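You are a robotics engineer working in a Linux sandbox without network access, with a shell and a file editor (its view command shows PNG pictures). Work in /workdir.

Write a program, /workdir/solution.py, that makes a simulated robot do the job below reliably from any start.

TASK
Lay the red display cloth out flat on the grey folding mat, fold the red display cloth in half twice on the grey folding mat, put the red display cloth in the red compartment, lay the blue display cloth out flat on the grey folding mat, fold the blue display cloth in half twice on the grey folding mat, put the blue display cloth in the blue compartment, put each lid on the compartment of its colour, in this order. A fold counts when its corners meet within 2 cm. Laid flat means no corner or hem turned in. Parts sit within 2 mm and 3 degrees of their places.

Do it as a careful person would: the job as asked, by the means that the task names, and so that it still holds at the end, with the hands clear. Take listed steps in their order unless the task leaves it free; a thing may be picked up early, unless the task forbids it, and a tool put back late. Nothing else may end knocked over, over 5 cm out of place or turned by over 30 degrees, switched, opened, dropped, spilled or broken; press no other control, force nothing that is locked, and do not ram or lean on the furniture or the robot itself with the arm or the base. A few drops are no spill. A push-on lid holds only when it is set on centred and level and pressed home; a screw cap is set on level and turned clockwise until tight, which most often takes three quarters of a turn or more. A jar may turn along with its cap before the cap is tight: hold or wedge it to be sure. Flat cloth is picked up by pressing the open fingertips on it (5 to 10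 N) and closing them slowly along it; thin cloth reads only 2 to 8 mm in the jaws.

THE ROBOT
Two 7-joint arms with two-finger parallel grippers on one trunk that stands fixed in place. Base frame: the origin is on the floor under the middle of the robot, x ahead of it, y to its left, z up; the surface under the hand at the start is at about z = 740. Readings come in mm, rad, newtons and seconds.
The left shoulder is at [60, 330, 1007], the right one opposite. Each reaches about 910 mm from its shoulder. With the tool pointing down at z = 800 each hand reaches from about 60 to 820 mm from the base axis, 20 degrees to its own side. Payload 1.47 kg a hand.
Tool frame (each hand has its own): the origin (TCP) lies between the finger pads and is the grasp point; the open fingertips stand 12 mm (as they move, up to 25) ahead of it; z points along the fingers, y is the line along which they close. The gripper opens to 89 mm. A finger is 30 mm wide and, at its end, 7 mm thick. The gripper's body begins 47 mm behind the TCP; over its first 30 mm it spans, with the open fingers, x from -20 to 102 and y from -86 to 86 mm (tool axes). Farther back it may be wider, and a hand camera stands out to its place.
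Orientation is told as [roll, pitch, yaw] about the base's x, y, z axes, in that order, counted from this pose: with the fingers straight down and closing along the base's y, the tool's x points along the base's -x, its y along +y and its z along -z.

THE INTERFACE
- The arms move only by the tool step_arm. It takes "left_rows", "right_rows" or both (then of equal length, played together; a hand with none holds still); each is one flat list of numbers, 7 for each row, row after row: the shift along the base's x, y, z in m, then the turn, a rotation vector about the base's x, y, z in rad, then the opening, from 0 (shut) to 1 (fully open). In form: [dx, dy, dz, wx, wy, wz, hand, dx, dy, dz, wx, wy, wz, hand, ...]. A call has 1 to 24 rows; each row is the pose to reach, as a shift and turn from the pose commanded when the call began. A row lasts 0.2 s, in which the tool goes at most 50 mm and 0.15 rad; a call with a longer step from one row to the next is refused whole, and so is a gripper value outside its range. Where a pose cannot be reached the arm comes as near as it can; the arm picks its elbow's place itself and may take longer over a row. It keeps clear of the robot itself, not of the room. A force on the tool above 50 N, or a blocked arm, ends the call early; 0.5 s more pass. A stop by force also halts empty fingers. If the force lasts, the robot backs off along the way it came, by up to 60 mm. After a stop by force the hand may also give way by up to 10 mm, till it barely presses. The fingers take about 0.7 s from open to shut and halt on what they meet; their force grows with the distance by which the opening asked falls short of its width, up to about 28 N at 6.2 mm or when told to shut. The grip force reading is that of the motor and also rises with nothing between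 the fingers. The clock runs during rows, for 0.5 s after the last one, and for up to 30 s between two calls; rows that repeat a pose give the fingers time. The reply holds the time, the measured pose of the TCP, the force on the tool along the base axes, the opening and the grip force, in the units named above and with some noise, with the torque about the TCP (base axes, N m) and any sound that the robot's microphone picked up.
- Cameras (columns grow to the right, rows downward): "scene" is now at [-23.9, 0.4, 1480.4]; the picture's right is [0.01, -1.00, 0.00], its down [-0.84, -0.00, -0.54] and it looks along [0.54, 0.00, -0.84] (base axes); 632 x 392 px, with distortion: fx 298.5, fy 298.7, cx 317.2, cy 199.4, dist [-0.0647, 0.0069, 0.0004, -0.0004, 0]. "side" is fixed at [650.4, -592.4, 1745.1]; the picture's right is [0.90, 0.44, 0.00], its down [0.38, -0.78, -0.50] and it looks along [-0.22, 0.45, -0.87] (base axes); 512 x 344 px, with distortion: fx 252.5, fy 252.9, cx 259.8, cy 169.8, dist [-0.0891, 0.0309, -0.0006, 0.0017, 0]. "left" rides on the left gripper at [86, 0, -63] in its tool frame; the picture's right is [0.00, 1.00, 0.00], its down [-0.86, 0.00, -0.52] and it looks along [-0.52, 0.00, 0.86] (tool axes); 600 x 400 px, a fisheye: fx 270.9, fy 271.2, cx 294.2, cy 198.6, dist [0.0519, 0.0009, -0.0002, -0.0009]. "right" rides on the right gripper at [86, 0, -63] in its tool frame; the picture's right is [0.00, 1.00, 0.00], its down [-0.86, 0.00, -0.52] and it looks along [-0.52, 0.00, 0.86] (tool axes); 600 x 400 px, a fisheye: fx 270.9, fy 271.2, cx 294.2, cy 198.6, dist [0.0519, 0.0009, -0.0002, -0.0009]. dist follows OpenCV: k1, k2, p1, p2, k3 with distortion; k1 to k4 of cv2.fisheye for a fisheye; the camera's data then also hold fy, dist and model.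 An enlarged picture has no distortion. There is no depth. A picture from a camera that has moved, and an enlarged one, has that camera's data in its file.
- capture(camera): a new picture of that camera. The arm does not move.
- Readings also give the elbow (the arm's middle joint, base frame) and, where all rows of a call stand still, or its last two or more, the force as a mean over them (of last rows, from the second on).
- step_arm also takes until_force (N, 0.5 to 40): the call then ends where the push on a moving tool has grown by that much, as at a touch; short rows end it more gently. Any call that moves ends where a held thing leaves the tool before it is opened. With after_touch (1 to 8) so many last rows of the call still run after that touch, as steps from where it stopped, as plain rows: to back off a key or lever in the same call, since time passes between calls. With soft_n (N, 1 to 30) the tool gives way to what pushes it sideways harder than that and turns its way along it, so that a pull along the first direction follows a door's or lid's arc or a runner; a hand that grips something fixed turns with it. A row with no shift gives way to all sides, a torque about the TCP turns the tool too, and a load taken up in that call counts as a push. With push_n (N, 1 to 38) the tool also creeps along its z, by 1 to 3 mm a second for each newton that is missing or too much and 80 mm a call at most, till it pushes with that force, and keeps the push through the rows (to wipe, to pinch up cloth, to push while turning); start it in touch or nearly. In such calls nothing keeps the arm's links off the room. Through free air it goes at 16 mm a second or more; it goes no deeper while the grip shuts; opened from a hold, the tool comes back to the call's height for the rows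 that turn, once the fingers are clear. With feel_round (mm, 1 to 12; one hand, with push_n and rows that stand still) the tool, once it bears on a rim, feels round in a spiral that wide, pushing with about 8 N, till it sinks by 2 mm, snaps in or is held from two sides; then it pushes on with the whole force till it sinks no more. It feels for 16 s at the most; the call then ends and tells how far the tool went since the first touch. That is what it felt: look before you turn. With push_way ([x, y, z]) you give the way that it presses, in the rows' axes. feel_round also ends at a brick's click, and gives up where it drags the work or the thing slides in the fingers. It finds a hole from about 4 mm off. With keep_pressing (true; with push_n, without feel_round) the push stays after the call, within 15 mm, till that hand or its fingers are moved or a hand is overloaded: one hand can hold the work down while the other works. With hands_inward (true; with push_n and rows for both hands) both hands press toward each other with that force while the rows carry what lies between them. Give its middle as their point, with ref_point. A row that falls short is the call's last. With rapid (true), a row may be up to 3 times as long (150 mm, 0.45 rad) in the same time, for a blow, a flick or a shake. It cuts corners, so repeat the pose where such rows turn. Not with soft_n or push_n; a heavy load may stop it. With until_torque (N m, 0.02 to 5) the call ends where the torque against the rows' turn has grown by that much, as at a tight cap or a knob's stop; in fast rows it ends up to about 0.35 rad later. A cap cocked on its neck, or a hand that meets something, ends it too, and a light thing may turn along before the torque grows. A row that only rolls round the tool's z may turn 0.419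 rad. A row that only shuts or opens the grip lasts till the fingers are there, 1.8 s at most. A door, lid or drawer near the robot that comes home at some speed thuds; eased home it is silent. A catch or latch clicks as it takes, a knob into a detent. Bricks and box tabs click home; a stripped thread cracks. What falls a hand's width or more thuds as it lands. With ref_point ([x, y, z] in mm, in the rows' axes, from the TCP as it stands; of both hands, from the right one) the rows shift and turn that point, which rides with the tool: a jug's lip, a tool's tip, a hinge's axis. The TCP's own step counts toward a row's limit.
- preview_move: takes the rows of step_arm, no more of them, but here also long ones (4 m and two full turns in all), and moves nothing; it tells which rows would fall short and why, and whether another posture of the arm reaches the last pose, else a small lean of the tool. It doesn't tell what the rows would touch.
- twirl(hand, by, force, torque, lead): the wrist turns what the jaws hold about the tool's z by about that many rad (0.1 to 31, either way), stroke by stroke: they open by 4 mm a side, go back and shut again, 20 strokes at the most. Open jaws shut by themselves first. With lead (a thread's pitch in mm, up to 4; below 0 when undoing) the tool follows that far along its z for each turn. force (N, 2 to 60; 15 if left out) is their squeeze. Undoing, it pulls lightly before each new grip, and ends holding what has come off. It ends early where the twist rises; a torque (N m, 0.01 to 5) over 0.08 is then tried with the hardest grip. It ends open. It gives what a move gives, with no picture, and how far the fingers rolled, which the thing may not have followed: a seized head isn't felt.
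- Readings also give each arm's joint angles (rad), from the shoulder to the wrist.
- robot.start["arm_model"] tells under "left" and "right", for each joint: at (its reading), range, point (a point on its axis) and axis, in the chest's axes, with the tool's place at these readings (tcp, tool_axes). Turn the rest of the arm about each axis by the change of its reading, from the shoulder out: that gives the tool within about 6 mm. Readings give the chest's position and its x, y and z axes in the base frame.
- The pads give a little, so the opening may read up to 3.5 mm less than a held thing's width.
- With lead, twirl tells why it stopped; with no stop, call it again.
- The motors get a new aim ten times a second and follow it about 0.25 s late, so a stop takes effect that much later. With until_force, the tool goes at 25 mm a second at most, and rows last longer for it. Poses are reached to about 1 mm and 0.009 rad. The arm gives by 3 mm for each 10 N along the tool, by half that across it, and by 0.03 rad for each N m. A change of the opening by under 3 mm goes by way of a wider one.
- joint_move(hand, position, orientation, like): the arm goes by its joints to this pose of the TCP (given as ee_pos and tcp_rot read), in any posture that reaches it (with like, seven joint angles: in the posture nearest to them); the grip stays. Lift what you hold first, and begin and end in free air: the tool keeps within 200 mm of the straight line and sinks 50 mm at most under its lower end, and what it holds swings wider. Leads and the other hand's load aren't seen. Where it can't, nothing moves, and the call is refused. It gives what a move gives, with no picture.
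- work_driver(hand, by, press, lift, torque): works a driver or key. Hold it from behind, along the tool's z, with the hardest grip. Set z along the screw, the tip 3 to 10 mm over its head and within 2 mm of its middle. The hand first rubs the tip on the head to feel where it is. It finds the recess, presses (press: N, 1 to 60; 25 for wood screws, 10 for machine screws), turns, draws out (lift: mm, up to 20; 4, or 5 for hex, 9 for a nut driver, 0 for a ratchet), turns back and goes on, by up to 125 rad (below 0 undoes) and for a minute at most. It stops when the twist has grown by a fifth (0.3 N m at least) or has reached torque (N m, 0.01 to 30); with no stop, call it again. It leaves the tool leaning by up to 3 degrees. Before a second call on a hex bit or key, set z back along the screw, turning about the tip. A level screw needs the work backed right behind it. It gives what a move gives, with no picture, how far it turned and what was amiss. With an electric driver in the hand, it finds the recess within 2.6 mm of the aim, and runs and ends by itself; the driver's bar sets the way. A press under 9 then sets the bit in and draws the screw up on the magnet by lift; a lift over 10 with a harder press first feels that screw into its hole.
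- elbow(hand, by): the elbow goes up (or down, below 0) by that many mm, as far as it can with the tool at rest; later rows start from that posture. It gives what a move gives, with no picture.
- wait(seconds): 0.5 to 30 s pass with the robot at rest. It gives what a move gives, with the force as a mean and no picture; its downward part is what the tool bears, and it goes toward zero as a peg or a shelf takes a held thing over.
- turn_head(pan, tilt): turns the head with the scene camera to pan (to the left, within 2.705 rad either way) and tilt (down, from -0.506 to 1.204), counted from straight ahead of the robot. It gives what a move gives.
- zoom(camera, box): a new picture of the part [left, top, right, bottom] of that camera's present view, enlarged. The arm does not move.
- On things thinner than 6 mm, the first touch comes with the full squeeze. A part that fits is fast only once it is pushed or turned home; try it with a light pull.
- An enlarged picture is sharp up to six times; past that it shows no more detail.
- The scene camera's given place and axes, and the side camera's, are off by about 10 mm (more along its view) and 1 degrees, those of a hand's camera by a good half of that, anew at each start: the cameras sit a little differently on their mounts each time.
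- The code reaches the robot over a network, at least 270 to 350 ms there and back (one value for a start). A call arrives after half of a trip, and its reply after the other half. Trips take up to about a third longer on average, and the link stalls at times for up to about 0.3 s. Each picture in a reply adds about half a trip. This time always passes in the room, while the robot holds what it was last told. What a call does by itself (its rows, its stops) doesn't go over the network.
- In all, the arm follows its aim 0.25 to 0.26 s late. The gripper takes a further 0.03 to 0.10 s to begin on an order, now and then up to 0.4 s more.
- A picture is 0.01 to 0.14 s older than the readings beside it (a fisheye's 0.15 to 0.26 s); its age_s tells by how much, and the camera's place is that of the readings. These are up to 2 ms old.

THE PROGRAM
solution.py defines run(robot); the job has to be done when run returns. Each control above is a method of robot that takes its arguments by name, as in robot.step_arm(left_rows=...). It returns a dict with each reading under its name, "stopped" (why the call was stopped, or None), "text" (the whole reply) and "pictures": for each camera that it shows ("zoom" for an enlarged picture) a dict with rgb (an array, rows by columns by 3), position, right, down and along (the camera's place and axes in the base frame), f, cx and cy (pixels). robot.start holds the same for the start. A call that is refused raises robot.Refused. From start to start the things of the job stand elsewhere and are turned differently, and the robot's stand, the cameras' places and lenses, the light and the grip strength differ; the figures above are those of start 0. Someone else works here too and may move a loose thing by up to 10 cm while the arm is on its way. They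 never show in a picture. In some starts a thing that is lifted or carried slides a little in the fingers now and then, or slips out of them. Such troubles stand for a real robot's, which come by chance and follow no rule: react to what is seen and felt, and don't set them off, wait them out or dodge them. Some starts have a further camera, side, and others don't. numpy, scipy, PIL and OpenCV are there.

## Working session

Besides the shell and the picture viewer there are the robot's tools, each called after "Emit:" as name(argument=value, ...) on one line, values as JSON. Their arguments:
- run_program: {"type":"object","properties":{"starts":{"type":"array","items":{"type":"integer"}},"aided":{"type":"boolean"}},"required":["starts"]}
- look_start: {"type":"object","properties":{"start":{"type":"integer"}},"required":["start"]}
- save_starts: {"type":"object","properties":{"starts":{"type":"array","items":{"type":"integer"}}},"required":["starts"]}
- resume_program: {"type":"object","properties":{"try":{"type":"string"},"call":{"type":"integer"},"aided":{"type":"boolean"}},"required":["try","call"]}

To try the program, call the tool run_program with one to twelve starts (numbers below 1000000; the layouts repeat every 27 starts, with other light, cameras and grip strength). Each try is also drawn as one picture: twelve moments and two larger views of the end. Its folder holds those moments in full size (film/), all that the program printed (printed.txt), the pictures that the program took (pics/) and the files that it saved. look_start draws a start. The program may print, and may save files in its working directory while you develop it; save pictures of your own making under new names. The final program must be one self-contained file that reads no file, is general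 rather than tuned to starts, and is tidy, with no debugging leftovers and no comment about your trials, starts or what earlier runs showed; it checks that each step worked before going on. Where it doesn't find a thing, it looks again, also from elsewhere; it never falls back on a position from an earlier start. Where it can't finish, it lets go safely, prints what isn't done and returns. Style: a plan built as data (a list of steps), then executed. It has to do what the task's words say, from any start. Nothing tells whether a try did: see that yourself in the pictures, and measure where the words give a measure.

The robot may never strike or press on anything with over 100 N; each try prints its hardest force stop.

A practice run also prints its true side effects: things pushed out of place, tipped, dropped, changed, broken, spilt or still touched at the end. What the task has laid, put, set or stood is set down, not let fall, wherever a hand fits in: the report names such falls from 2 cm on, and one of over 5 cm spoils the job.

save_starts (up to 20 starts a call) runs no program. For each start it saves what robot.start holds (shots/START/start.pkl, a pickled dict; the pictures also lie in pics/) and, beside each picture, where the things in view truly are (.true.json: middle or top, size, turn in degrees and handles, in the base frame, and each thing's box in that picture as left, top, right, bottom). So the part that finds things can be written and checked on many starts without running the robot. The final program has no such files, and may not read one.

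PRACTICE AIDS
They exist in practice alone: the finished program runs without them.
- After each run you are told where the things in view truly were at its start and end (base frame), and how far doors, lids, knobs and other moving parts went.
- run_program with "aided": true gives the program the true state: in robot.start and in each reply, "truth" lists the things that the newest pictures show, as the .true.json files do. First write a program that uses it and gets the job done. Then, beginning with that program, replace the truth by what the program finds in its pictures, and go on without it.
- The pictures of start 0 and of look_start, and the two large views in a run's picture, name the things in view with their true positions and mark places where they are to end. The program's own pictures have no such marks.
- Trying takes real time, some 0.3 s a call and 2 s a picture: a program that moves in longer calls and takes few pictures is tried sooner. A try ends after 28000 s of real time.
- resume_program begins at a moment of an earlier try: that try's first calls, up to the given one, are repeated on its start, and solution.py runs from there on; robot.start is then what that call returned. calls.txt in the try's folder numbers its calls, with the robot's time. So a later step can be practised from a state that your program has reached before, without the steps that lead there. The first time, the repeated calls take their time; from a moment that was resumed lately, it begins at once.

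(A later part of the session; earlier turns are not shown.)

```bash
cd /workdir; sed -n 1,420p dev/job.py
```

```text
# ---------------------------------------------------------------- the steps

HEAD_TURNS = ((0.0, 0.0), (0.45, 0.0), (-0.45, 0.0), (0.0, -0.3))
EMPTY_WIDTH, PROPPED_WIDTH = 0.6, 6.8
FOLD_RISE, FOLD_FALL = ((0.1, 36), (0.3, 72), (0.5, 84)), ((0.65, 76), (0.85, 46), (0.97, 20))
FLATTEN_ROUNDS = 12
AT, LEAN, IRONING_ROWS = 50, 0.55, 3
OVER_THE_WALL = ((145, 60), (50, 62), (5, 36), (0, 10))
CAMERAS_OUT = {hand: SIDE[hand] * np.pi / 2 for hand in HANDS}
SEATED_Z = BOX_TOP + LID_THICKNESS - PLUG_DEPTH
LID_NUDGES = ((0, 0), (0, 0), (1, 1), (-1, -1), (1, -1), (-1, 1))


class Job:
    """The steps of the plan. Each one checks its result and raises Setback if that isn't right."""

    def __init__(self, robot):
        self.robot = robot
        self.arms = Arms(robot)
        self.eyes = Eyes(robot, self.arms)
        self.mat = self.box = self.work = self.cloth = self.view = self.lid_taken_at = None
        self.cloth_outline = {}

    # Finding things

    def head_views(self, xy):
        """Views from the head, the first one aimed at xy and the others round it."""
        for pan, tilt in HEAD_TURNS:
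            aim = np.array([heading(xy) + pan, min(np.arctan2(740, np.linalg.norm(xy)), 1.15) + tilt])
            if distance(aim, self.arms.reading["head pan, tilt"]) > 0.1:
                self.arms.reading = self.robot.turn_head(pan=float(aim[0]), tilt=float(aim[1]))
            yield self.eyes.look("scene")

    def overviews(self, xy, hand):
        """Wide views of the table round xy: from the head, from the hand, then from the head again as it turns."""
        from_head = self.head_views(self.mat.xy)
        yield next(from_head)
        for facing in (-0.8, 0.8):
            yield self.look_down(xy, hand=hand, height=450, facing=self.arms.bearing(hand, xy) + facing)
        yield from from_head

    def look_down(self, xy, radius=None, hand=None, height=410, facing=None, offset=(0.0, 0.0)):
        arms = self.arms
        hand = hand or min(HANDS, key=lambda hand: arms.range_to(hand, xy))
        if facing is None:
            facing = np.clip(arms.pose[hand].facing, arms.bearing(hand, xy) - 1.8, arms.bearing(hand, xy) + 1.8)
        arms.travel({hand: arms.vantage(hand, xy, height, facing, offset), OTHER[hand]: arms.aside(OTHER[hand], xy)})
        return self.eyes.look(hand, ring(xy, radius) if radius else None)

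    def survey(self):
        """Finds the mat and uses it to true up the cameras and the fingertips' height."""
        arms = self.arms
        ahead = np.array([540.0, 0.0])
        arms.travel({hand: arms.aside(hand, ahead).shifted(z=100) for hand in HANDS})
        for view in self.head_views(ahead):
            mat = find_mat(view)
            if mat:
                break
        else:
            raise Setback("the mat is not to be seen")
        pictures = [("scene", self.eyes.look("scene", ring(mat.xy, 290)).picture)]
        for hand in HANDS:
            bearing = arms.bearing(hand, mat.xy)
            for facing in bearing + np.sign(arms.pose[hand].facing - bearing) * np.array([2.0, 0.0, -2.0]):
                pictures.append((hand, self.look_down(mat.xy, 260, hand, 390, facing, 150 * towards(facing)).picture))
        self.mat, seen = self.eyes.calibrate(pictures, mat)
        if min(seen) < 0.3:
            raise Setback("the cameras do not agree about the mat")
        self.work = Spot(*self.mat.at(np.clip(self.mat.local((480, 0)), (-46, -12), (35, 5))), self.mat.yaw)
        hover = {hand: Pose(self.work.at((-60, SIDE[hand] * 95)), MAT_Z + 12, SIDE[hand] * 1.4, opening=30) for hand in HANDS}
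        arms.travel(hover)
        for hand, pose in hover.items():
            if not arms.attempt({hand: pose.shifted(z=-24)}, speed=8, until_force=3):
                raise Setback("the mat was not felt")
            arms.height_error[hand] += arms.pose[hand].z - MAT_Z
            arms.take_bearings([hand])
            arms.move({hand: pose})
        self.see_box()

    def search_cloth(self, colour):
        self.clear_view(self.mat.xy)
        for view in self.overviews(self.mat.at((0, 250)), "left"):
            found = {each_colour: find_cloth(view, each_colour, self.mat.xy, 600, 3, self.box) for each_colour in COLOURS}
            self.cloth_outline.update({name: outline for name, outline in found.items() if outline is not None})
            if found[colour] is not None:
                return found[colour].mean(axis=0)
        raise Setback(f"the {colour} cloth is not to be seen")

    def see_cloth(self, colour, near=None, radius=215):
        """Looks at the cloth from above, and searches for it if it is not wholly within the radius."""
        for _ in range(4):
            near = self.search_cloth(colour) if near is None else near
            view = self.look_down(near, radius)
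            outline = find_cloth(view, colour, near, radius + 20, 1, self.box)
            if outline is not None and np.linalg.norm(outline - near, axis=1).max() < radius:
                self.cloth_outline[colour], self.cloth, self.view = outline, Cloth(outline), view
                return self.cloth
            near, radius = None if outline is None else enclosing(outline)[0].xy, 230
        raise Setback(f"the {colour} cloth is not to be seen as a whole")

    def see_box(self, hand="right"):
        """Measures the box from above, and searches for it if it is not where it was."""
        for _ in range(3):
            if self.box is None:
                self.clear_view(self.mat.at((0, -200)))
                sights = (find_box(view, self.mat.xy) for view in self.overviews(self.mat.at((0, -280)), hand))
                self.box = next((box for box, seen in sights if seen > 0.55), None)
            if self.box:
                view = self.look_down(self.box.xy, 230, hand, 380, self.facing_along(hand, self.box.xy, self.box.yaw + np.pi / 2))
                box, seen = BOX.fit(view, self.box)
                self.box = box if seen > 0.65 else None
            if self.box:
                return view
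        raise Setback("the box is not to be seen")

    def box_stands(self):
        """Whether the head still sees the box where it was measured."""
        box, seen = BOX.fit(self.eyes.look("scene", ring(self.box.xy, 230)), self.box, (10, 4))
        return seen > 0.3 and distance(box.xy, self.box.xy) < 5 and abs(box.yaw - self.box.yaw) < 0.03

    def clear_view(self, xy):
        self.arms.travel({hand: self.arms.aside(hand, xy).shifted(z=130) for hand in HANDS})

    def facing_along(self, hand, xy, direction):
        bearing = self.arms.bearing(hand, xy)
        options = [facing for facing in direction + np.pi * np.arange(-3, 4) if abs(facing - bearing) < WRIST_ROLL - 0.3]
        return min(options, key=lambda facing: abs(facing - self.arms.pose[hand].facing))

    # Handling cloth

    def ground(self, xy):
        return MAT_Z if (np.abs(self.mat.local(xy)) < MAT.size / 2 + 22).all() else TABLE_Z

    def astride(self, grip, facing):
        """The pose with one finger on the cloth and the other beside its hem."""
        depth, margin, _, tilt, _ = grip.pinch
        xy = grip.xy + grip.inward * (depth - margin) / 2
        facing += wrap(heading(grip.inward) + np.pi / 2 - facing, np.pi)
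        return Pose(xy, self.ground(xy), facing, tilt * grip.inward, depth + margin)

    @staticmethod
    def closed(grip, pose):
        """The pose in which the fingers meet that began astride the grip."""
        return pose.shifted(grip.inward * pose.opening * (grip.pinch.meet - 0.5)).but(opening=3.3, lean=grip.inward * grip.pinch.last_tilt)

    def effort(self, hand, grip, pose):
        """How awkward a pinch is for the arm; infinite if it is too much so, or if the box or the mat's edge is in the way."""
        rock = self.arms.rock(hand, [pose, self.closed(grip, pose)])
        room = 20 + 25 * np.abs(self.box.axes @ grip.inward)
        fits = (rock is not None and self.arms.range_to(hand, pose.xy) > NEAREST_REACH and self.arms.can_face(hand, pose)
                and (np.abs(self.box.local(pose.xy)) > BOX.size / 2 + room).any() and not self.stubs_on_mat(grip))
        return 6 * np.linalg.norm(rock) if fits else np.inf

    def stubs_on_mat(self, grip):
        """Whether the inner finger would begin on the table and run into the mat's edge."""
        first, last = ((np.abs(self.mat.local(grip.xy + depth * grip.inward + np.outer((-0.5, 0.5), FINGER_WIDTH * across(grip.inward))))
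                        - MAT.size / 2).max(axis=1).min() for depth in (grip.pinch.depth, -grip.pinch.margin))
        return first > -5 and last < min(4, first - 3)

    def deal_out(self, grips):
        """Gives the grips to the hands. Returns the grips and poses by hand, or None if the arms can't take them."""
        options = []
        if len(grips) == 1:
            for hand, extra in (("left", 0), ("right", 4)):
                pose = self.astride(grips[0], self.facing_along(hand, grips[0].xy, heading(grips[0].inward) + np.pi / 2))
                options.append((self.effort(hand, grips[0], pose) + extra, {hand: grips[0]}, {hand: pose}))
        for (left, right), cameras_out in product(permutations(grips, 2), product((1, -1), repeat=2)):
            turn = wrap(heading(left.xy - right.xy) - np.pi / 2)
            dealt = {"left": left, "right": right}
            poses = {hand: self.astride(dealt[hand], turn + out * SIDE[hand] * np.pi / 2) for hand, out in zip(HANDS, cameras_out)}
            if abs(turn) < 2.0 and self.arms.clearance(poses) > 14:
                effort = sum(self.effort(hand, dealt[hand], poses[hand]) for hand in HANDS)
                options.append((effort + abs(turn) - 0.3 * sum(cameras_out), dealt, poses))
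        effort, *best = min(options, key=lambda option: option[0], default=(np.inf,))
        return best if effort < np.inf else None

    def pinch(self, grips, poses, lift=24):
        """Presses the fingers down astride the hem, closes them slowly and lifts it a little."""
        arms = self.arms
        above, pressed, met = {}, {}, {}
        for hand, pose in poses.items():
            stages = [pose, pose, self.closed(grips[hand], pose)]
            rock = arms.rock(hand, stages)
            if rock is None:
                raise Unfolded("the cloth lies out of reach")
            press = -2 - arms.range_to(hand, pose.xy) / 130
            above[hand], pressed[hand], met[hand] = (stage.but(lean=stage.lean + rock).shifted(30 * rock, z)
                                                     for stage, z in zip(stages, (20, press, press)))
        arms.travel({**{OTHER[hand]: arms.aside(OTHER[hand], pose.xy) for hand, pose in poses.items()}, **above})
        arms.take_bearings(poses)
        shut = each(met, lambda pose: pose.but(opening=0).shifted(z=1))
        stopped = arms.attempt((pressed, 5), (met, max(pose.opening for pose in poses.values()) / 4),
                               (each(met, lambda pose: pose.shifted(z=0.5)), 2), (shut, 2))
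        for shift in (3, 6, -3):
            propped = {hand: pose.shifted(grips[hand].inward * shift) for hand, pose in met.items()
                       if arms.width(hand) > PROPPED_WIDTH and grips[hand].pinch.meet == 0}
            if stopped or propped:
                shut.update(each(propped, lambda pose: pose.but(opening=0)))
                stopped = arms.attempt(({**shut, **each(propped, lambda pose: pose.but(opening=17).shifted(z=1))}, 3), (shut, 4))
        raised = {hand: pose.shifted(grips[hand].inward * 12 * abs(grips[hand].pinch.meet - 0.5), lift) for hand, pose in shut.items()}
        if arms.attempt(raised, speed=80):
            arms.move(raised, least_rows=2)
        self.check_holding(poses)

    def check_holding(self, hands):
        if min(map(self.arms.width, hands)) < EMPTY_WIDTH:
            raise Setback("the cloth is not in the fingers")

    def release(self, hands, away):
        """Opens the fingers a little and draws them off the hem."""
        self.check_holding(hands)
        opened = {hand: self.arms.pose[hand].shifted(3 * away).but(opening=16) for hand in hands}
        self.arms.move((opened, 3), (each(opened, lambda pose: pose.shifted(8 * away, 40)), 3))

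    def stroke(self, hems, facings, layers, length=40, floor=MAT_Z):
        """Pins the cloth with one finger while the other one, just clear of it, strokes the hem out flat."""
        arms = self.arms

        def spread(opening, clear=1 + 0.5 * layers):
            lean = clear / (opening + FINGER_THICKNESS + 2)
            return {hand: Pose(hem.xy + hem.inward * (length + 11 - opening / 2), floor + 1.2 * layers - 3,
                               self.astride(hem, facings[hand]).facing, -lean * hem.inward, opening) for hand, hem in hems.items()}

        above = each(spread(4), lambda pose: pose.shifted(z=34))
        if max(distance(pose.xy, arms.pose[hand].xy) for hand, pose in above.items()) < 90:
            arms.move(above, least_rows=3)
        else:
            arms.travel({**{OTHER[hand]: arms.aside(OTHER[hand], pose.xy) for hand, pose in above.items()}, **above})
        arms.take_bearings(hems)
        arms.move((spread(4), 4), spread(12), spread(26), spread(length), spread(length, 0),
                  (spread(length, 0), IRONING_ROWS), least_rows=2)
        arms.move(each(spread(length), lambda pose: pose.shifted(z=36)), least_rows=2)

    def smooth_corners(self, cloth):
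        near_right, far_right, far_left, near_left = cloth.corners()
        for corners in ((far_left, far_right), (near_left, near_right)):
            hems = {hand: Grip(corner, unit(cloth.middle - corner)) for hand, corner in zip(HANDS, corners)}
            self.stroke(hems, CAMERAS_OUT, 1)

    def let_go(self):
        """Sets down whatever the hands still hold, a lid where it came from and cloth on the mat, and opens them."""
        arms = self.arms
        holding = {hand: pose for hand, pose in arms.pose.items() if pose.opening == 0 and arms.width(hand) >= EMPTY_WIDTH}
        with suppress(Setback, self.robot.Refused):
            if holding and self.lid_taken_at:
                arms.travel({"right": self.lid_taken_at.shifted(z=15)})
                arms.attempt({"right": self.lid_taken_at.shifted(z=-2)}, speed=20, until_force=4)
            elif holding:
                inward = self.mat.axes[1] * max(0, -110 - min(self.mat.local(pose.xy)[1] for pose in holding.values()))
                if inward.any():
                    arms.travel(each(arms.pose, lambda pose: pose.shifted(inward).but(z=max(pose.z, CLEAR_Z))))
                arms.attempt(each(holding, lambda pose: pose.shifted(inward).but(z=MAT_Z + 12)), speed=120)
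        self.lid_taken_at = None
        arms.attempt(each(arms.pose, lambda pose: pose.but(opening=max(pose.opening, 40)).shifted(z=4)), least_rows=3)

    # Laying out flat

    def lay_flat(self, colour):
        """Hangs the cloth from ever better grips and drags it down on the mat till it lies flat."""
        near, let_go, spreads = None, [], []
        for done in range(FLATTEN_ROUNDS):
            cloth = self.see_cloth(colour, near)
            if self.in_the_way(OTHER[colour]):
                self.pull_aside(OTHER[colour])
                cloth = self.see_cloth(colour)
            if cloth.lies_open() and self.on_mat(cloth):
                self.smooth_corners(cloth)
                cloth = self.see_cloth(colour, cloth.middle)
                if cloth.lies_flat(max(0, done - 6)) and self.on_mat(cloth):
                    return
            stalled = len(spreads) > 2 and cloth.spread < min(spreads[-2] + 0.05, 0.85)
            options = cloth.side_pairs() if cloth.spread > 0.93 else []
            options += cloth.hem_pairs(let_go) if cloth.spread > 0.54 and not stalled else []
            options += cloth.triangle_pairs(let_go) if 0 < len(spreads) < 4 and len(let_go) == 2 and cloth.spread < 0.65 else []
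            options += cloth.hem_pairs(let_go) if cloth.spread > 0.4 and spreads and not stalled else []
            options += cloth.head_and_tail_pairs(let_go) if len(let_go) == 1 else []
            grips, poses = self.first_to_suit(options + cloth.single_grips([*let_go, *self.cloth_outline.get(OTHER[colour], [])[::10]]))
            try:
                spreads = spreads + [cloth.spread] if len(grips) == 2 else []
                self.pinch(grips, poses)
                near, let_go = self.spread_out() if len(grips) == 2 else self.drag_out(colour, *grips)
            except Setback as setback:
                print(f"Trying again: {setback}.")
                near = np.mean([self.arms.pose[hand].xy for hand in grips] + [cloth.middle], axis=0)
                let_go = [grip.xy for grip in grips.values()] * 2
                self.let_go()
        raise Setback(f"the {colour} cloth does not come flat")

    def first_to_suit(self, options):
        for dealt in filter(None, map(self.deal_out, options)):
            return dealt
        raise Setback("the cloth lies out of reach")

    def in_the_way(self, colour):
        """Whether the last look showed a cloth that is still to be done on the middle of the mat."""
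        top = TopView(self.view, self.work.at((10, 0)), 145, MAT_Z, 3)
        return colour in self.cloth_outline and any(True for _ in top.patches(colour, 300))

    def pull_aside(self, colour):
        cloth = self.see_cloth(colour)
        grips, poses = self.first_to_suit(sorted(cloth.single_grips([]), key=lambda option: -option[0].xy[1]))
        self.pinch(grips, poses)
        for hand in grips:
            held = self.arms.pose[hand].but(lean=(0, 0))
            goal = held.but(xy=self.work.at((110, 420 if hand == "left" else 200)), z=MAT_Z + 12)
            self.arms.move({hand: held.shifted(z=60)}, {hand: goal.shifted(z=60), OTHER[hand]: self.arms.aside(OTHER[hand], goal.xy)},
                           {hand: goal})
        self.let_go()

    def on_mat(self, cloth):
        """Whether the cloth lies on the mat, and squarely enough before the robot to be folded."""
        turn = wrap(cloth.yaw - self.work.yaw, np.pi / 2)
        return (np.abs(self.mat.local(cloth.outline)) < MAT.size / 2).all() and abs(turn) < 0.3 and distance(cloth.middle, self.work.xy) < 60

    def drag_out(self, colour, hand):
        """Hangs the cloth from one hand and trails it across the mat. Returns its middle and where it was let go."""
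        def crowding(lane):
            other = self.cloth_outline.get(OTHER[colour])
            room = np.inf if other is None else cdist(np.linspace(*lane, 9), other).min()
            return max(0, 120 - room) + max(0, self.arms.range_to(hand, lane[1]) - 680) + max(0, 330 - self.arms.range_to(hand, lane[0]))

        side = SIDE[hand]
        start, end = min(((self.mat.at((a, 65 + side * 195)), self.mat.at((b, 65 - side * 160)))
                          for a in (-60, -100, -140, -20, 20) for b in (-40, -90, -140)), key=crowding)
        way = unit(end - start)
        held = self.arms.pose[hand].but(lean=(0, 0))
        hanging = held.but(xy=start, z=MAT_Z + 1.5 * CLOTH_SIDE, facing=self.facing_along(hand, (start + end) / 2, heading(way) + np.pi / 2))
        self.arms.move({hand: held.shifted(z=120)},
                       {hand: held.blend(hanging, 0.4).but(z=hanging.z), OTHER[hand]: self.arms.aside(OTHER[hand], end)},
                       {hand: hanging})
        self.check_holding([hand])
        self.arms.move({hand: hanging.but(xy=start + 15 * way, z=hanging.z - 60)},
                       {hand: hanging.but(xy=end, z=MAT_Z + 8)}, speed=220)
        self.release([hand], way)
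        return end - 0.6 * CLOTH_SIDE * way, [end + 15 * way]

    def spread_out(self):
        """Stretches the cloth between the hands and trails it toward the robot. Returns as drag_out does."""
        arms, work = self.arms, self.work
        held = dict(arms.pose)
        middle, gap = (held["left"].xy + held["right"].xy) / 2, held["left"].xy - held["right"].xy
        turn, span, aside = wrap(work.yaw + np.pi / 2 - heading(gap)), np.linalg.norm(gap) - 8, 0.0
        facings = {hand: pose.facing + turn + wrap(work.yaw + np.pi / 2 - pose.facing - turn, np.pi) for hand, pose in held.items()}

        def abreast(ahead, height):
            return {hand: Pose(work.at((ahead, aside + SIDE[hand] * span / 2)), MAT_Z + height, facings[hand]) for hand in HANDS}

        def swung(t):
            frame = Spot(*(middle + t * (work.xy - middle)), work.yaw - (1 - t) * turn)
            return {hand: held[hand].blend(pose, t).but(xy=frame.at((0, SIDE[hand] * span / 2)), z=pose.z - 200 * (1 - t) ** 2)
                    for hand, pose in abreast(0, 280).items()}

        arms.move(*map(swung, np.linspace(0, 1, 6)))
        self.check_holding(HANDS)
        span = 1.45 * CLOTH_SIDE
        arms.attempt(abreast(0, 280), speed=22, until_force=2.5)
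        self.check_holding(HANDS)
        span = distance(arms.pose["left"].xy, arms.pose["right"].xy) - 8
        end, aside = 22 - CLOTH_SIDE / 2, max(0.0, span - CLOTH_SIDE) / 2
        arms.move(abreast(10, 280), abreast(end + 300, 275), abreast(end + 285, 225), abreast(end + 55, 40), abreast(end, 15), speed=200)
        self.release(HANDS, -work.axes[0])
        return work.at((-15, aside)), [work.at((end - 15, aside + SIDE[hand] * (span / 2 + 15))) for hand in HANDS]

    # Folding

    def fold_over(self, colour, grips, poses, corners, flap, layers):
        """Pinches a hem and carries it in an arc onto the opposite corners, which are measured again on the way.

        corners tells by hand which one it holds and which one it aims at. flap is the length of hem in the fingers.
        """
        arms = self.arms
        self.pinch(grips, poses)
        held = {hand: arms.pose[hand].but(lean=(0, 0)) for hand in poses}
        way = unit(sum(grip.inward for grip in grips.values()))
        beside = {hand: across(way) * ((grips[hand].xy - own) @ across(way)) - flap * way for hand, (own, _) in corners.items()}
        goals = {hand: aim + beside[hand] for hand, (_, aim) in corners.items()}

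        def arc(stations):
            return [{hand: pose.but(xy=pose.xy + t * (goals[hand] - pose.xy), z=MAT_Z + z, lean=-way * LEAN * (layers > 2) * max(0, 2 * t - 1))
                     for hand, pose in held.items()} for t, z in stations]

        arms.move(*arc(FOLD_RISE), speed=150)
        self.check_holding(poses)
        for hand, (_, aim) in corners.items():
            goals[hand] = find_corner(self.eyes.look(hand), colour, aim - 20 * way, self.cloth.yaw, aim - self.cloth.middle) + beside[hand]
        arms.move(*arc(FOLD_FALL), speed=150)
        arms.take_bearings(poses)
        arms.move(*arc([(1.0, 7 + 1.7 * layers)]), least_rows=2)
        self.release(poses, way)
        self.stroke({hand: Grip(goal + flap * way, -way) for hand, goal in goals.items()}, each(held, lambda pose: pose.facing),
                    layers, flap + 17)
        return {hand: goal + flap * way for hand, goal in goals.items()}

    def fold(self, colour, move, pinch, is_ready, is_folded):
        """Makes the folding move, again if it left the cloth as it was."""
        for extra in (0, 3, 6):
            near = self.cloth.middle
            try:
                move(colour, pinch._replace(depth=pinch.depth + extra, margin=pinch.margin + extra), *self.cloth.corners())
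            except Setback as setback:
                print(f"Trying again: {setback}.")
                self.let_go()
            if is_folded(self.see_cloth(colour, near)):
                return
            if not is_ready(self.cloth):
                break
        raise Unfolded(f"the corners of the {colour} cloth do not meet")

    def fold_once(self, colour):
        self.fold(colour, self.halve, ONE_LAYER, Cloth.lies_open, Cloth.lies_halved)

    def fold_again(self, colour):
        self.fold(colour, self.quarter, TWO_LAYERS, Cloth.lies_halved, Cloth.lies_quartered)

    def halve(self, colour, pinch, near_right, far_right, far_left, near_left):
        grips = {hand: self.cloth.side_grip(NEAR, SIDE[hand] * 15, pinch) for hand in HANDS}
        poses = {hand: self.astride(grip, CAMERAS_OUT[hand]) for hand, grip in grips.items()}
        self.fold_over(colour, grips, poses, {"left": (near_left, far_left), "right": (near_right, far_right)}, pinch.depth - 3, 2)
```

```bash
cd /workdir; sed -n 420,600p dev/job.py; cat dev/plan.py; cat dev/cloth.py
```

```text
        self.fold_over(colour, grips, poses, {"left": (near_left, far_left), "right": (near_right, far_right)}, pinch.depth - 3, 2)

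    def quarter(self, colour, pinch, near_right, far_right, far_left, near_left):
        grip = self.cloth.side_grip(RIGHT, -AT, pinch)
        pose = self.astride(grip, 0)
        hand = "left" if self.effort("left", grip, pose) == 0 else "right"
        if hand == "right":
            self.arms.travel({"left": self.arms.aside("left", far_left)})
        hem = self.fold_over(colour, {hand: grip}, {hand: pose}, {hand: (far_right, far_left)}, pinch.depth, 4)[hand]
        along = -across(grip.inward)
        self.spread_fingers(hand, hem - 17 * grip.inward + (AT - 63) * along, along, MAT_Z)
        self.smooth_open_corner(hand, hem + AT * along, unit(-along - grip.inward), MAT_Z)

    def spread_fingers(self, hand, xy, along, floor):
        """Opens the fingers just over the folded cloth, which sweeps its wrinkles out to both sides."""
        arms = self.arms
        low = Pose(xy, floor + 5, self.facing_along(hand, xy, heading(along) + np.pi / 2), opening=4)
        arms.move({hand: low.shifted(z=32)}, least_rows=2)
        arms.take_bearings([hand])
        arms.move(({hand: low}, 4), ({hand: low.but(opening=86)}, 9), ({hand: low.but(opening=86).shifted(z=32)}, 3))

    def smooth_open_corner(self, hand, corner, inward, floor):
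        self.stroke({hand: Grip(corner, inward)}, {hand: self.facing_along(hand, corner, heading(inward) + np.pi / 2)}, 4, 56, floor)

    # Putting away

    def compartment(self, colour):
        return Spot(*self.box.at(COMPARTMENT_AT[colour]), self.box.yaw)

    def carry_packet(self, colour):
        """Takes the folded cloth by its spine and trails it over the box's wall into its compartment."""
        arms, hand, size = self.arms, "right", self.cloth.sides()[:2]
        grip = self.cloth.side_grip(RIGHT, size[0] / 2 - 3, FOUR_LAYERS)
        self.pinch({hand: grip}, {hand: self.astride(grip, 0)})

        def short_by(behind, z):
            goal = self.compartment(colour)
            return {hand: Pose(goal.at((-3, grip.pinch.depth - size[1] / 2 + behind - 2)), z, goal.yaw)}

        arms.move(short_by(185, MAT_Z + 45), speed=100)
        if not self.box_stands():
            raise Setback("the box has moved")
        self.check_holding([hand])
        arms.move(*(short_by(behind, BOX_FLOOR + z) for behind, z in OVER_THE_WALL), speed=100)
        self.release([hand], -0.4 * self.box.axes[1])
        self.smooth_open_corner(hand, self.compartment(colour).at(size / 2 - (2, 2)), -unit(self.box.axes.sum(axis=0)), BOX_FLOOR)

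    def stow(self, colour):
        self.see_box()
        if not self.see_cloth(colour, self.cloth.middle, 130).lies_quartered():
            raise Unfolded(f"the {colour} cloth is no longer folded")
        self.carry_packet(colour)
        self.cloth_outline.pop(colour)
        self.see_box()

    # Lids

    def see_lid(self, colour):
        for view in self.overviews(self.box.at((0, -200)), "right"):
            lid = find_lid(view, colour, self.box.at((0, -150)), TABLE_Z + LID_THICKNESS)
            if lid:
                view = self.look_down(lid.xy, 190, "right", 300, self.arms.bearing("right", lid.xy))
                lid = find_lid(view, colour, lid.xy, np.clip(lid.z, TABLE_Z + LID_THICKNESS, BOX_TOP))
            if lid:
                return lid
        raise Setback(f"the {colour} lid is not to be seen")

    def take_lid(self, lid):
        """Grips the lid by its knob, after a last look that it is still there, and lifts it. Returns it as lifted."""
        arms, hand = self.arms, "right"
        high = arms.reachable(hand, Pose(lid.xy, CLEAR_Z + 10, arms.bearing(hand, lid.xy), opening=60))
        arms.travel({hand: high.but(z=lid.z + 35)})
        close = lid.fit(self.eyes.look(hand))
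        if close.seen < 0.4 or distance(close.middle, lid.middle) > 12:
            raise Setback(f"the {lid.colour} lid has moved")
        arms.take_bearings([hand])
        grasp = high.but(xy=close.xy, z=close.z + 2.5 + 30 * close.tilt, opening=45)
        self.lid_taken_at = grasp.but(opening=0)
        arms.move(({hand: grasp}, 4), ({hand: grasp.but(opening=18).shifted(z=0.4)}, 4), {hand: self.lid_taken_at})
        if arms.width(hand) < 12:
            raise Setback(f"the {lid.colour} lid's knob was missed")
        return self.carry_lid(close, close.moved((0, 0, 12), Rotation.identity()), speed=40)

    def carry_lid(self, lid, *goals, **options):
        """Moves the hand so that the lid in it goes through the goals. Returns where the lid then should be."""
        arms, hand = self.arms, "right"
        arms.take_bearings([hand])
        start, waypoints = arms.pose[hand], []
        for goal in goals:
            turn = goal.turn * lid.turn.inv()
            waypoints.append({hand: Pose.of_tool(goal.middle + turn.apply(start.tcp - lid.middle), turn * start.rotation, start.facing, 0)})
        trouble = arms.attempt(*waypoints, **options)
        if arms.width(hand) < 12 or (trouble and "until_force" not in options):
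            raise Setback(f"the {lid.colour} lid was not carried: {trouble}")
        end = arms.measured(hand)
        turn = end.rotation * start.rotation.inv()
        return lid.moved(end.tcp + turn.apply(lid.middle - start.tcp) - lid.middle, turn)

    def seat_lid(self, lid):
        """Lines the held lid up just over its compartment and presses it home."""
        def over_seat(height, nudge=(0, 0)):
            yaw = lid.yaw + wrap(self.box.yaw - lid.yaw, np.pi / 2)
            return Lid.level(lid.colour, Spot(*self.compartment(lid.colour).at(nudge), yaw), SEATED_Z + height)

        for nudge in LID_NUDGES:
            lid = self.carry_lid(lid, lid.moved((0, 0, SEATED_Z + 45 - lid.z), Rotation.identity()), over_seat(45), speed=130)
            if not self.box_stands():
                back = dict(self.arms.pose)
                self.see_box("left")
                self.arms.travel(back)
                lid = self.carry_lid(lid.fit(self.eyes.look("right")), over_seat(45), speed=130)
            goal = over_seat(PLUG_DEPTH + 3, nudge)
            for _ in range(5):
                lid = lid.fit(self.eyes.look("right"))
                if distance(lid.xy, goal.xy) < 0.5 and abs(lid.z - goal.z) < 2 and (goal.turn * lid.turn.inv()).magnitude() < 0.012:
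                    break
                lid = self.carry_lid(lid, goal, speed=40)
            lid = self.carry_lid(lid, over_seat(-6, nudge), speed=8, until_force=8).fit(self.eyes.look("right"))
            if lid.z < SEATED_Z + 2 and lid.tilt < 0.02:
                return
        raise Setback(f"the {lid.colour} lid does not go home")

    def lid_is_on(self, colour, view):
        seat = Lid.level(colour, self.compartment(colour), SEATED_Z)
        lid = seat.fit(view)
        return (lid.seen > 0.7 and distance(lid.xy, seat.xy) < 1.9 and -6 < lid.z - seat.z < 2
                and (lid.turn * seat.turn.inv()).magnitude() < 0.025)

    def put_lid(self, colour):
        if self.lid_is_on(colour, self.see_box()):
            return
        self.seat_lid(self.take_lid(self.see_lid(colour)))
        opened = self.arms.pose["right"].but(opening=45).shifted(z=0.5)
        self.arms.move(({"right": opened}, 4), ({"right": opened.shifted(z=40)}, 3))
        self.lid_taken_at = None
        if not self.lid_is_on(colour, self.see_box()):
            raise Setback(f"the {colour} lid does not sit right")

    def withdraw(self):
        """Lifts the open hands clear of everything."""
        self.arms.attempt(each(self.arms.pose, lambda pose: pose.but(z=max(pose.z, TABLE_Z + 200))))


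# ---------------------------------------------------------------- the plan

# back tells how many steps to go back when the cloth has come unfolded.
Step = namedtuple("Step", "words action arguments tries back")

PLAN = [
    Step("find the mat and the box", Job.survey, (), 3, 0),
    *(step for colour in COLOURS for step in (
        Step(f"lay the {colour} cloth out flat on the mat", Job.lay_flat, (colour,), 4, 0),
        Step(f"fold the {colour} cloth in half", Job.fold_once, (colour,), 6, 1),
        Step(f"fold the {colour} cloth in half again", Job.fold_again, (colour,), 6, 2),
        Step(f"put the {colour} cloth in the {colour} compartment", Job.stow, (colour,), 6, 3))),
    *(Step(f"put the {colour} lid on the {colour} compartment", Job.put_lid, (colour,), 6, 0) for colour in COLOURS),
]


def run(robot):
    job, done, setbacks = Job(robot), 0, Counter()
    while done < len(PLAN) and setbacks[done] < PLAN[done].tries:
        step = PLAN[done]
        try:
            step.action(job, *step.arguments)
            print(f"Done: {step.words}.")
            done += 1
        except (Setback, robot.Refused) as setback:
            print(f"Could not {step.words}: {setback}.")
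            job.let_go()
            setbacks[done] += 1
            if isinstance(setback, Unfolded) and setbacks[done] < step.tries:
                done -= step.back
    job.withdraw()
    for step in PLAN[done:]:
        print(f"Not done: {step.words}.")


# ---------------------------------------------------------------- reading a cloth's shape

# A pinch begins with one finger depth mm in from the grip's point and the other margin mm out from it, the first one
# higher by tilt. They meet at the outer finger (meet 0), which draws the top layer along, or at the inner one (meet 1).
Pinch = namedtuple("Pinch", "depth margin meet tilt last_tilt")
HEM, PLEAT = Pinch(24, 8, 0.0, 0.03, 0.04), Pinch(19, 19, 0.5, 0.0, 0.0)
ONE_LAYER, TWO_LAYERS, FOUR_LAYERS = HEM, Pinch(40, 8, 1.0, 0.035, 0.08), Pinch(30, 8, 1.0, 0.03, 0.05)
Grip = namedtuple("Grip", "xy inward pinch", defaults=[HEM])
Tip = namedtuple("Tip", "index xy angle bluntness")
RIGHT, LEFT, NEAR = 0, 2, 3


class Cloth:
    """A cloth as seen from above: its outline, anticlockwise with a point for every mm, and the tips on it."""

    def __init__(self, outline):
        points = gaussian_filter1d(outline, 1.2, axis=0, mode="wrap")
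        area = cv2.contourArea(points.astype(np.float32), True)
        points = np.vstack([points, points[:1]])[::1 if area > 0 else -1]
        along = np.r_[0, np.cumsum(np.linalg.norm(np.diff(points, axis=0), axis=1))]
        self.outline = np.stack([np.interp(np.arange(along[-1]), along, values) for values in points.T], axis=1)
        self.spread = abs(area) / CLOTH_SIDE ** 2
        self.middle, self.yaw = self.outline.mean(axis=0), wrap(enclosing(self.outline)[0].yaw, np.pi / 2)
        coarse, fine = self.angles(0, 14), self.angles(0, 5)
        wide = self.angles(5, 30)
        indices = np.flatnonzero((coarse == minimum_filter1d(coarse, 25, mode="wrap")) & (coarse < 150))
        self.tips = [Tip(k, self.outline[k], wide[k], fine[k]) for k in indices]

    def point(self, index):
        return self.outline[np.asarray(index) % len(self.outline)]

    def angles(self, near, far):
        """The inner angle, in degrees, between the stretches of outline on either side of each point."""
        k = np.arange(len(self.outline))
        ahead, behind = ((self.point(k + way * far) - self.point(k + way * near)) @ [1, 1j] for way in (1, -1))
        return np.degrees(np.angle(behind * ahead.conj()) + 0.6) % 360 - np.degrees(0.6)

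    def bulges(self, first, length):
        """How far the outline stands out of, and falls back from, the chord over a stretch of it."""
        points = self.point(first + np.sign(length) * np.arange(abs(length) + 1))
        inward = (points - points[0]) @ across(unit(points[-1] - points[0])) * np.sign(length)
        return -inward.min(), inward.max()

    def straight_run(self, tip, way):
        return next((run for run in range(20, 260, 4) if max(self.bulges(tip.index + 3 * way, way * run)) > 4), 260)

    def grip(self, tip, way, along=15):
        """A grip on the hem, so far from the tip along the outline (way is 1 or -1)."""
        k = tip.index + way * int(along)
        return Grip(self.point(k), way * across(unit(self.point(k + 16 * way) - self.point(k - 10 * way))))

    def edge_grip(self, xy, inward, pinch):
        """A grip where a finger that comes in along the line through xy meets the cloth."""
        in_line = self.outline[np.abs((self.outline - xy) @ across(inward)) < FINGER_WIDTH / 2]
        return Grip(xy + inward * ((in_line - xy) @ inward).min(), inward, pinch)

    def side_grip(self, side, along, pinch=HEM):
        """A grip on a side of the cloth, so far from its first corner (or back from its second one, below zero)."""
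        first, second = np.roll(self.corners(), -side, axis=0)[:2]
        hem = unit(second - first)
        return self.edge_grip((first if along > 0 else second) + along * hem, across(hem), pinch)

    def extremes(self):
        """The indices of the four outermost points: near right, far right, far left, near left."""
        return [int(np.argmax(self.outline @ towards(self.yaw + np.pi / 4 * k))) for k in (-3, -1, 1, 3)]

    def corners(self):
        """Where the sides would meet at the four outermost points if no corner were bent."""
        return np.array([squared_corner(self.point(k + np.arange(-40, 41)), self.yaw, self.point(k) - self.middle)
                         for k in self.extremes()])

    def sides(self):
        """The lengths of the right, far, left and near side."""
        return np.linalg.norm(np.roll(self.corners(), -1, axis=0) - self.corners(), axis=1)

    def corners_cut(self):
        """How much is missing at each corner."""
        return cdist(self.corners(), self.outline).min(axis=1)

    def lies_open(self):
        return self.spread > 0.95 and self.sides().min() > 0.94 * CLOTH_SIDE

    def lies_flat(self, slack=0.0):
        return (self.spread > 0.99 - slack / 400 and self.sides().min() > CLOTH_SIDE - 4 - slack
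                and self.corners_cut().max() < 7 + slack)

    def lies_halved(self):
        return 0.46 < self.spread < 0.58 and (np.abs(self.sides() - [128, 258, 128, 258]) < 14).all()

    def lies_quartered(self):
        return 0.22 < self.spread < 0.31 and (np.abs(self.sides() - 130) < 16).all()

    def side_pairs(self):
        """Grips for a cloth that lies open. Taken by its far side it is turned over, so tucked-under corners come on top."""
        along = 15 + 1.4 * np.maximum(self.corners_cut() - 4, 0)
        right, far, left, near = ((self.side_grip(side, along[side]), self.side_grip(side, -along[side - 3])) for side in range(4))
        round_the_corner = [(right[1], far[1]), (right[1], left[0])]
        return [far, *round_the_corner, near] if along[1:3].max() > 19 else [far, near, *round_the_corner]

    def triangle_pairs(self, let_go):
        """Grips for a cloth that was held by opposite corners: one of these, and the corner that hung lowest."""
        ends = [min(self.tips, key=lambda tip: distance(tip.xy, xy)) for xy in let_go]
        upward = across(unit(ends[1].xy - ends[0].xy))
        apex = max(self.tips, key=lambda tip: abs((tip.xy - ends[0].xy) @ upward) - 0.3 * tip.angle)
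        if distance(ends[0].xy, ends[1].xy) < 1.15 * CLOTH_SIDE or apex.angle > 135 or abs((apex.xy - ends[0].xy) @ upward) < 95:
            return []
        options = []
        for end in ends:
            way = 1 if (apex.index - end.index) % len(self.outline) < len(self.outline) / 2 else -1
            options += [(100 * (top == way) + 20 * (foot != way) - self.straight_run(apex, -way) / 4 + end.bluntness,
                         (self.grip(end, foot, 22), self.grip(apex, top, 12))) for top, foot in product((1, -1), repeat=2)]
        return [grips for _, grips in sorted(options, key=lambda option: option[0])]

    def hem_pairs(self, let_go):
        """Pairs of grips at what may be the two ends of one hem, the likeliest first."""
        options = []
        for a, b in permutations(self.tips, 2):
            length, span = (b.index - a.index) % len(self.outline), distance(a.xy, b.xy)
            if not 0.74 * CLOTH_SIDE < span < 1.04 * CLOTH_SIDE or length > 1.3 * CLOTH_SIDE:
                continue
            out, back = self.bulges(a.index, length)
            doubt = max(0, 0.96 * CLOTH_SIDE - span) / 25 + max(0, span - CLOTH_SIDE) / 5 + max(0, out - 6) / 10 + max(0, back - 8) / 20
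            for tip in (a, b):
                doubt += max(0, tip.angle - 96) / 10 + max(0, 82 - tip.angle) / 40 + max(0, tip.bluntness - 125) / 25
                doubt += 0.4 * any(distance(tip.xy, xy) < 35 for xy in let_go)
            if doubt < 3:
                options += [(doubt + 0.8 * (first == second), (self.grip(a, first), self.grip(b, second)))
                            for first, second in ((1, -1), (1, 1), (-1, -1))]
        return [grips for _, grips in sorted(options, key=lambda option: option[0])]

    def head_and_tail_pairs(self, let_go):
        """Grips for a cloth that was dragged out by one point. Its tail is a free corner; stretched between the head
        and the hem beside that corner, the cloth keeps just one fold, which leaves a whole hem uncovered."""
        tail = max(self.tips, key=lambda tip: distance(tip.xy, let_go[0]))
        head = max(self.tips, key=lambda tip: distance(tip.xy, tail.xy))
        length = distance(head.xy, tail.xy)
        if length < 1.08 * CLOTH_SIDE:
            return []
        run, way = max((self.straight_run(tail, way), way) for way in (1, -1))
        free = length > 1.22 * CLOTH_SIDE and 65 < tail.angle < 115 and run > 60
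        return [(self.grip(head, side, 18), self.grip(tail, way, along))
                for along in (min(run - 28, 58) if free else 15, 30) for side in (-way, way)]

    def single_grips(self, shunned):
        """Grips at the tips, first at those that are most like a free corner and away from the shunned places."""
        def doubt(tip):
            return (max(tip.angle, 70) + tip.bluntness - 0.3 * distance(tip.xy, self.middle)
                    + 80 * any(distance(tip.xy, xy) < 45 for xy in shunned))

        return [(self.grip(tip, pick((1, -1), key=lambda way: (self.straight_run(tip, way), way)), along),)
                for along, pick in ((17, max), (17, min), (55, max)) for tip in sorted(self.tips, key=doubt)]
```

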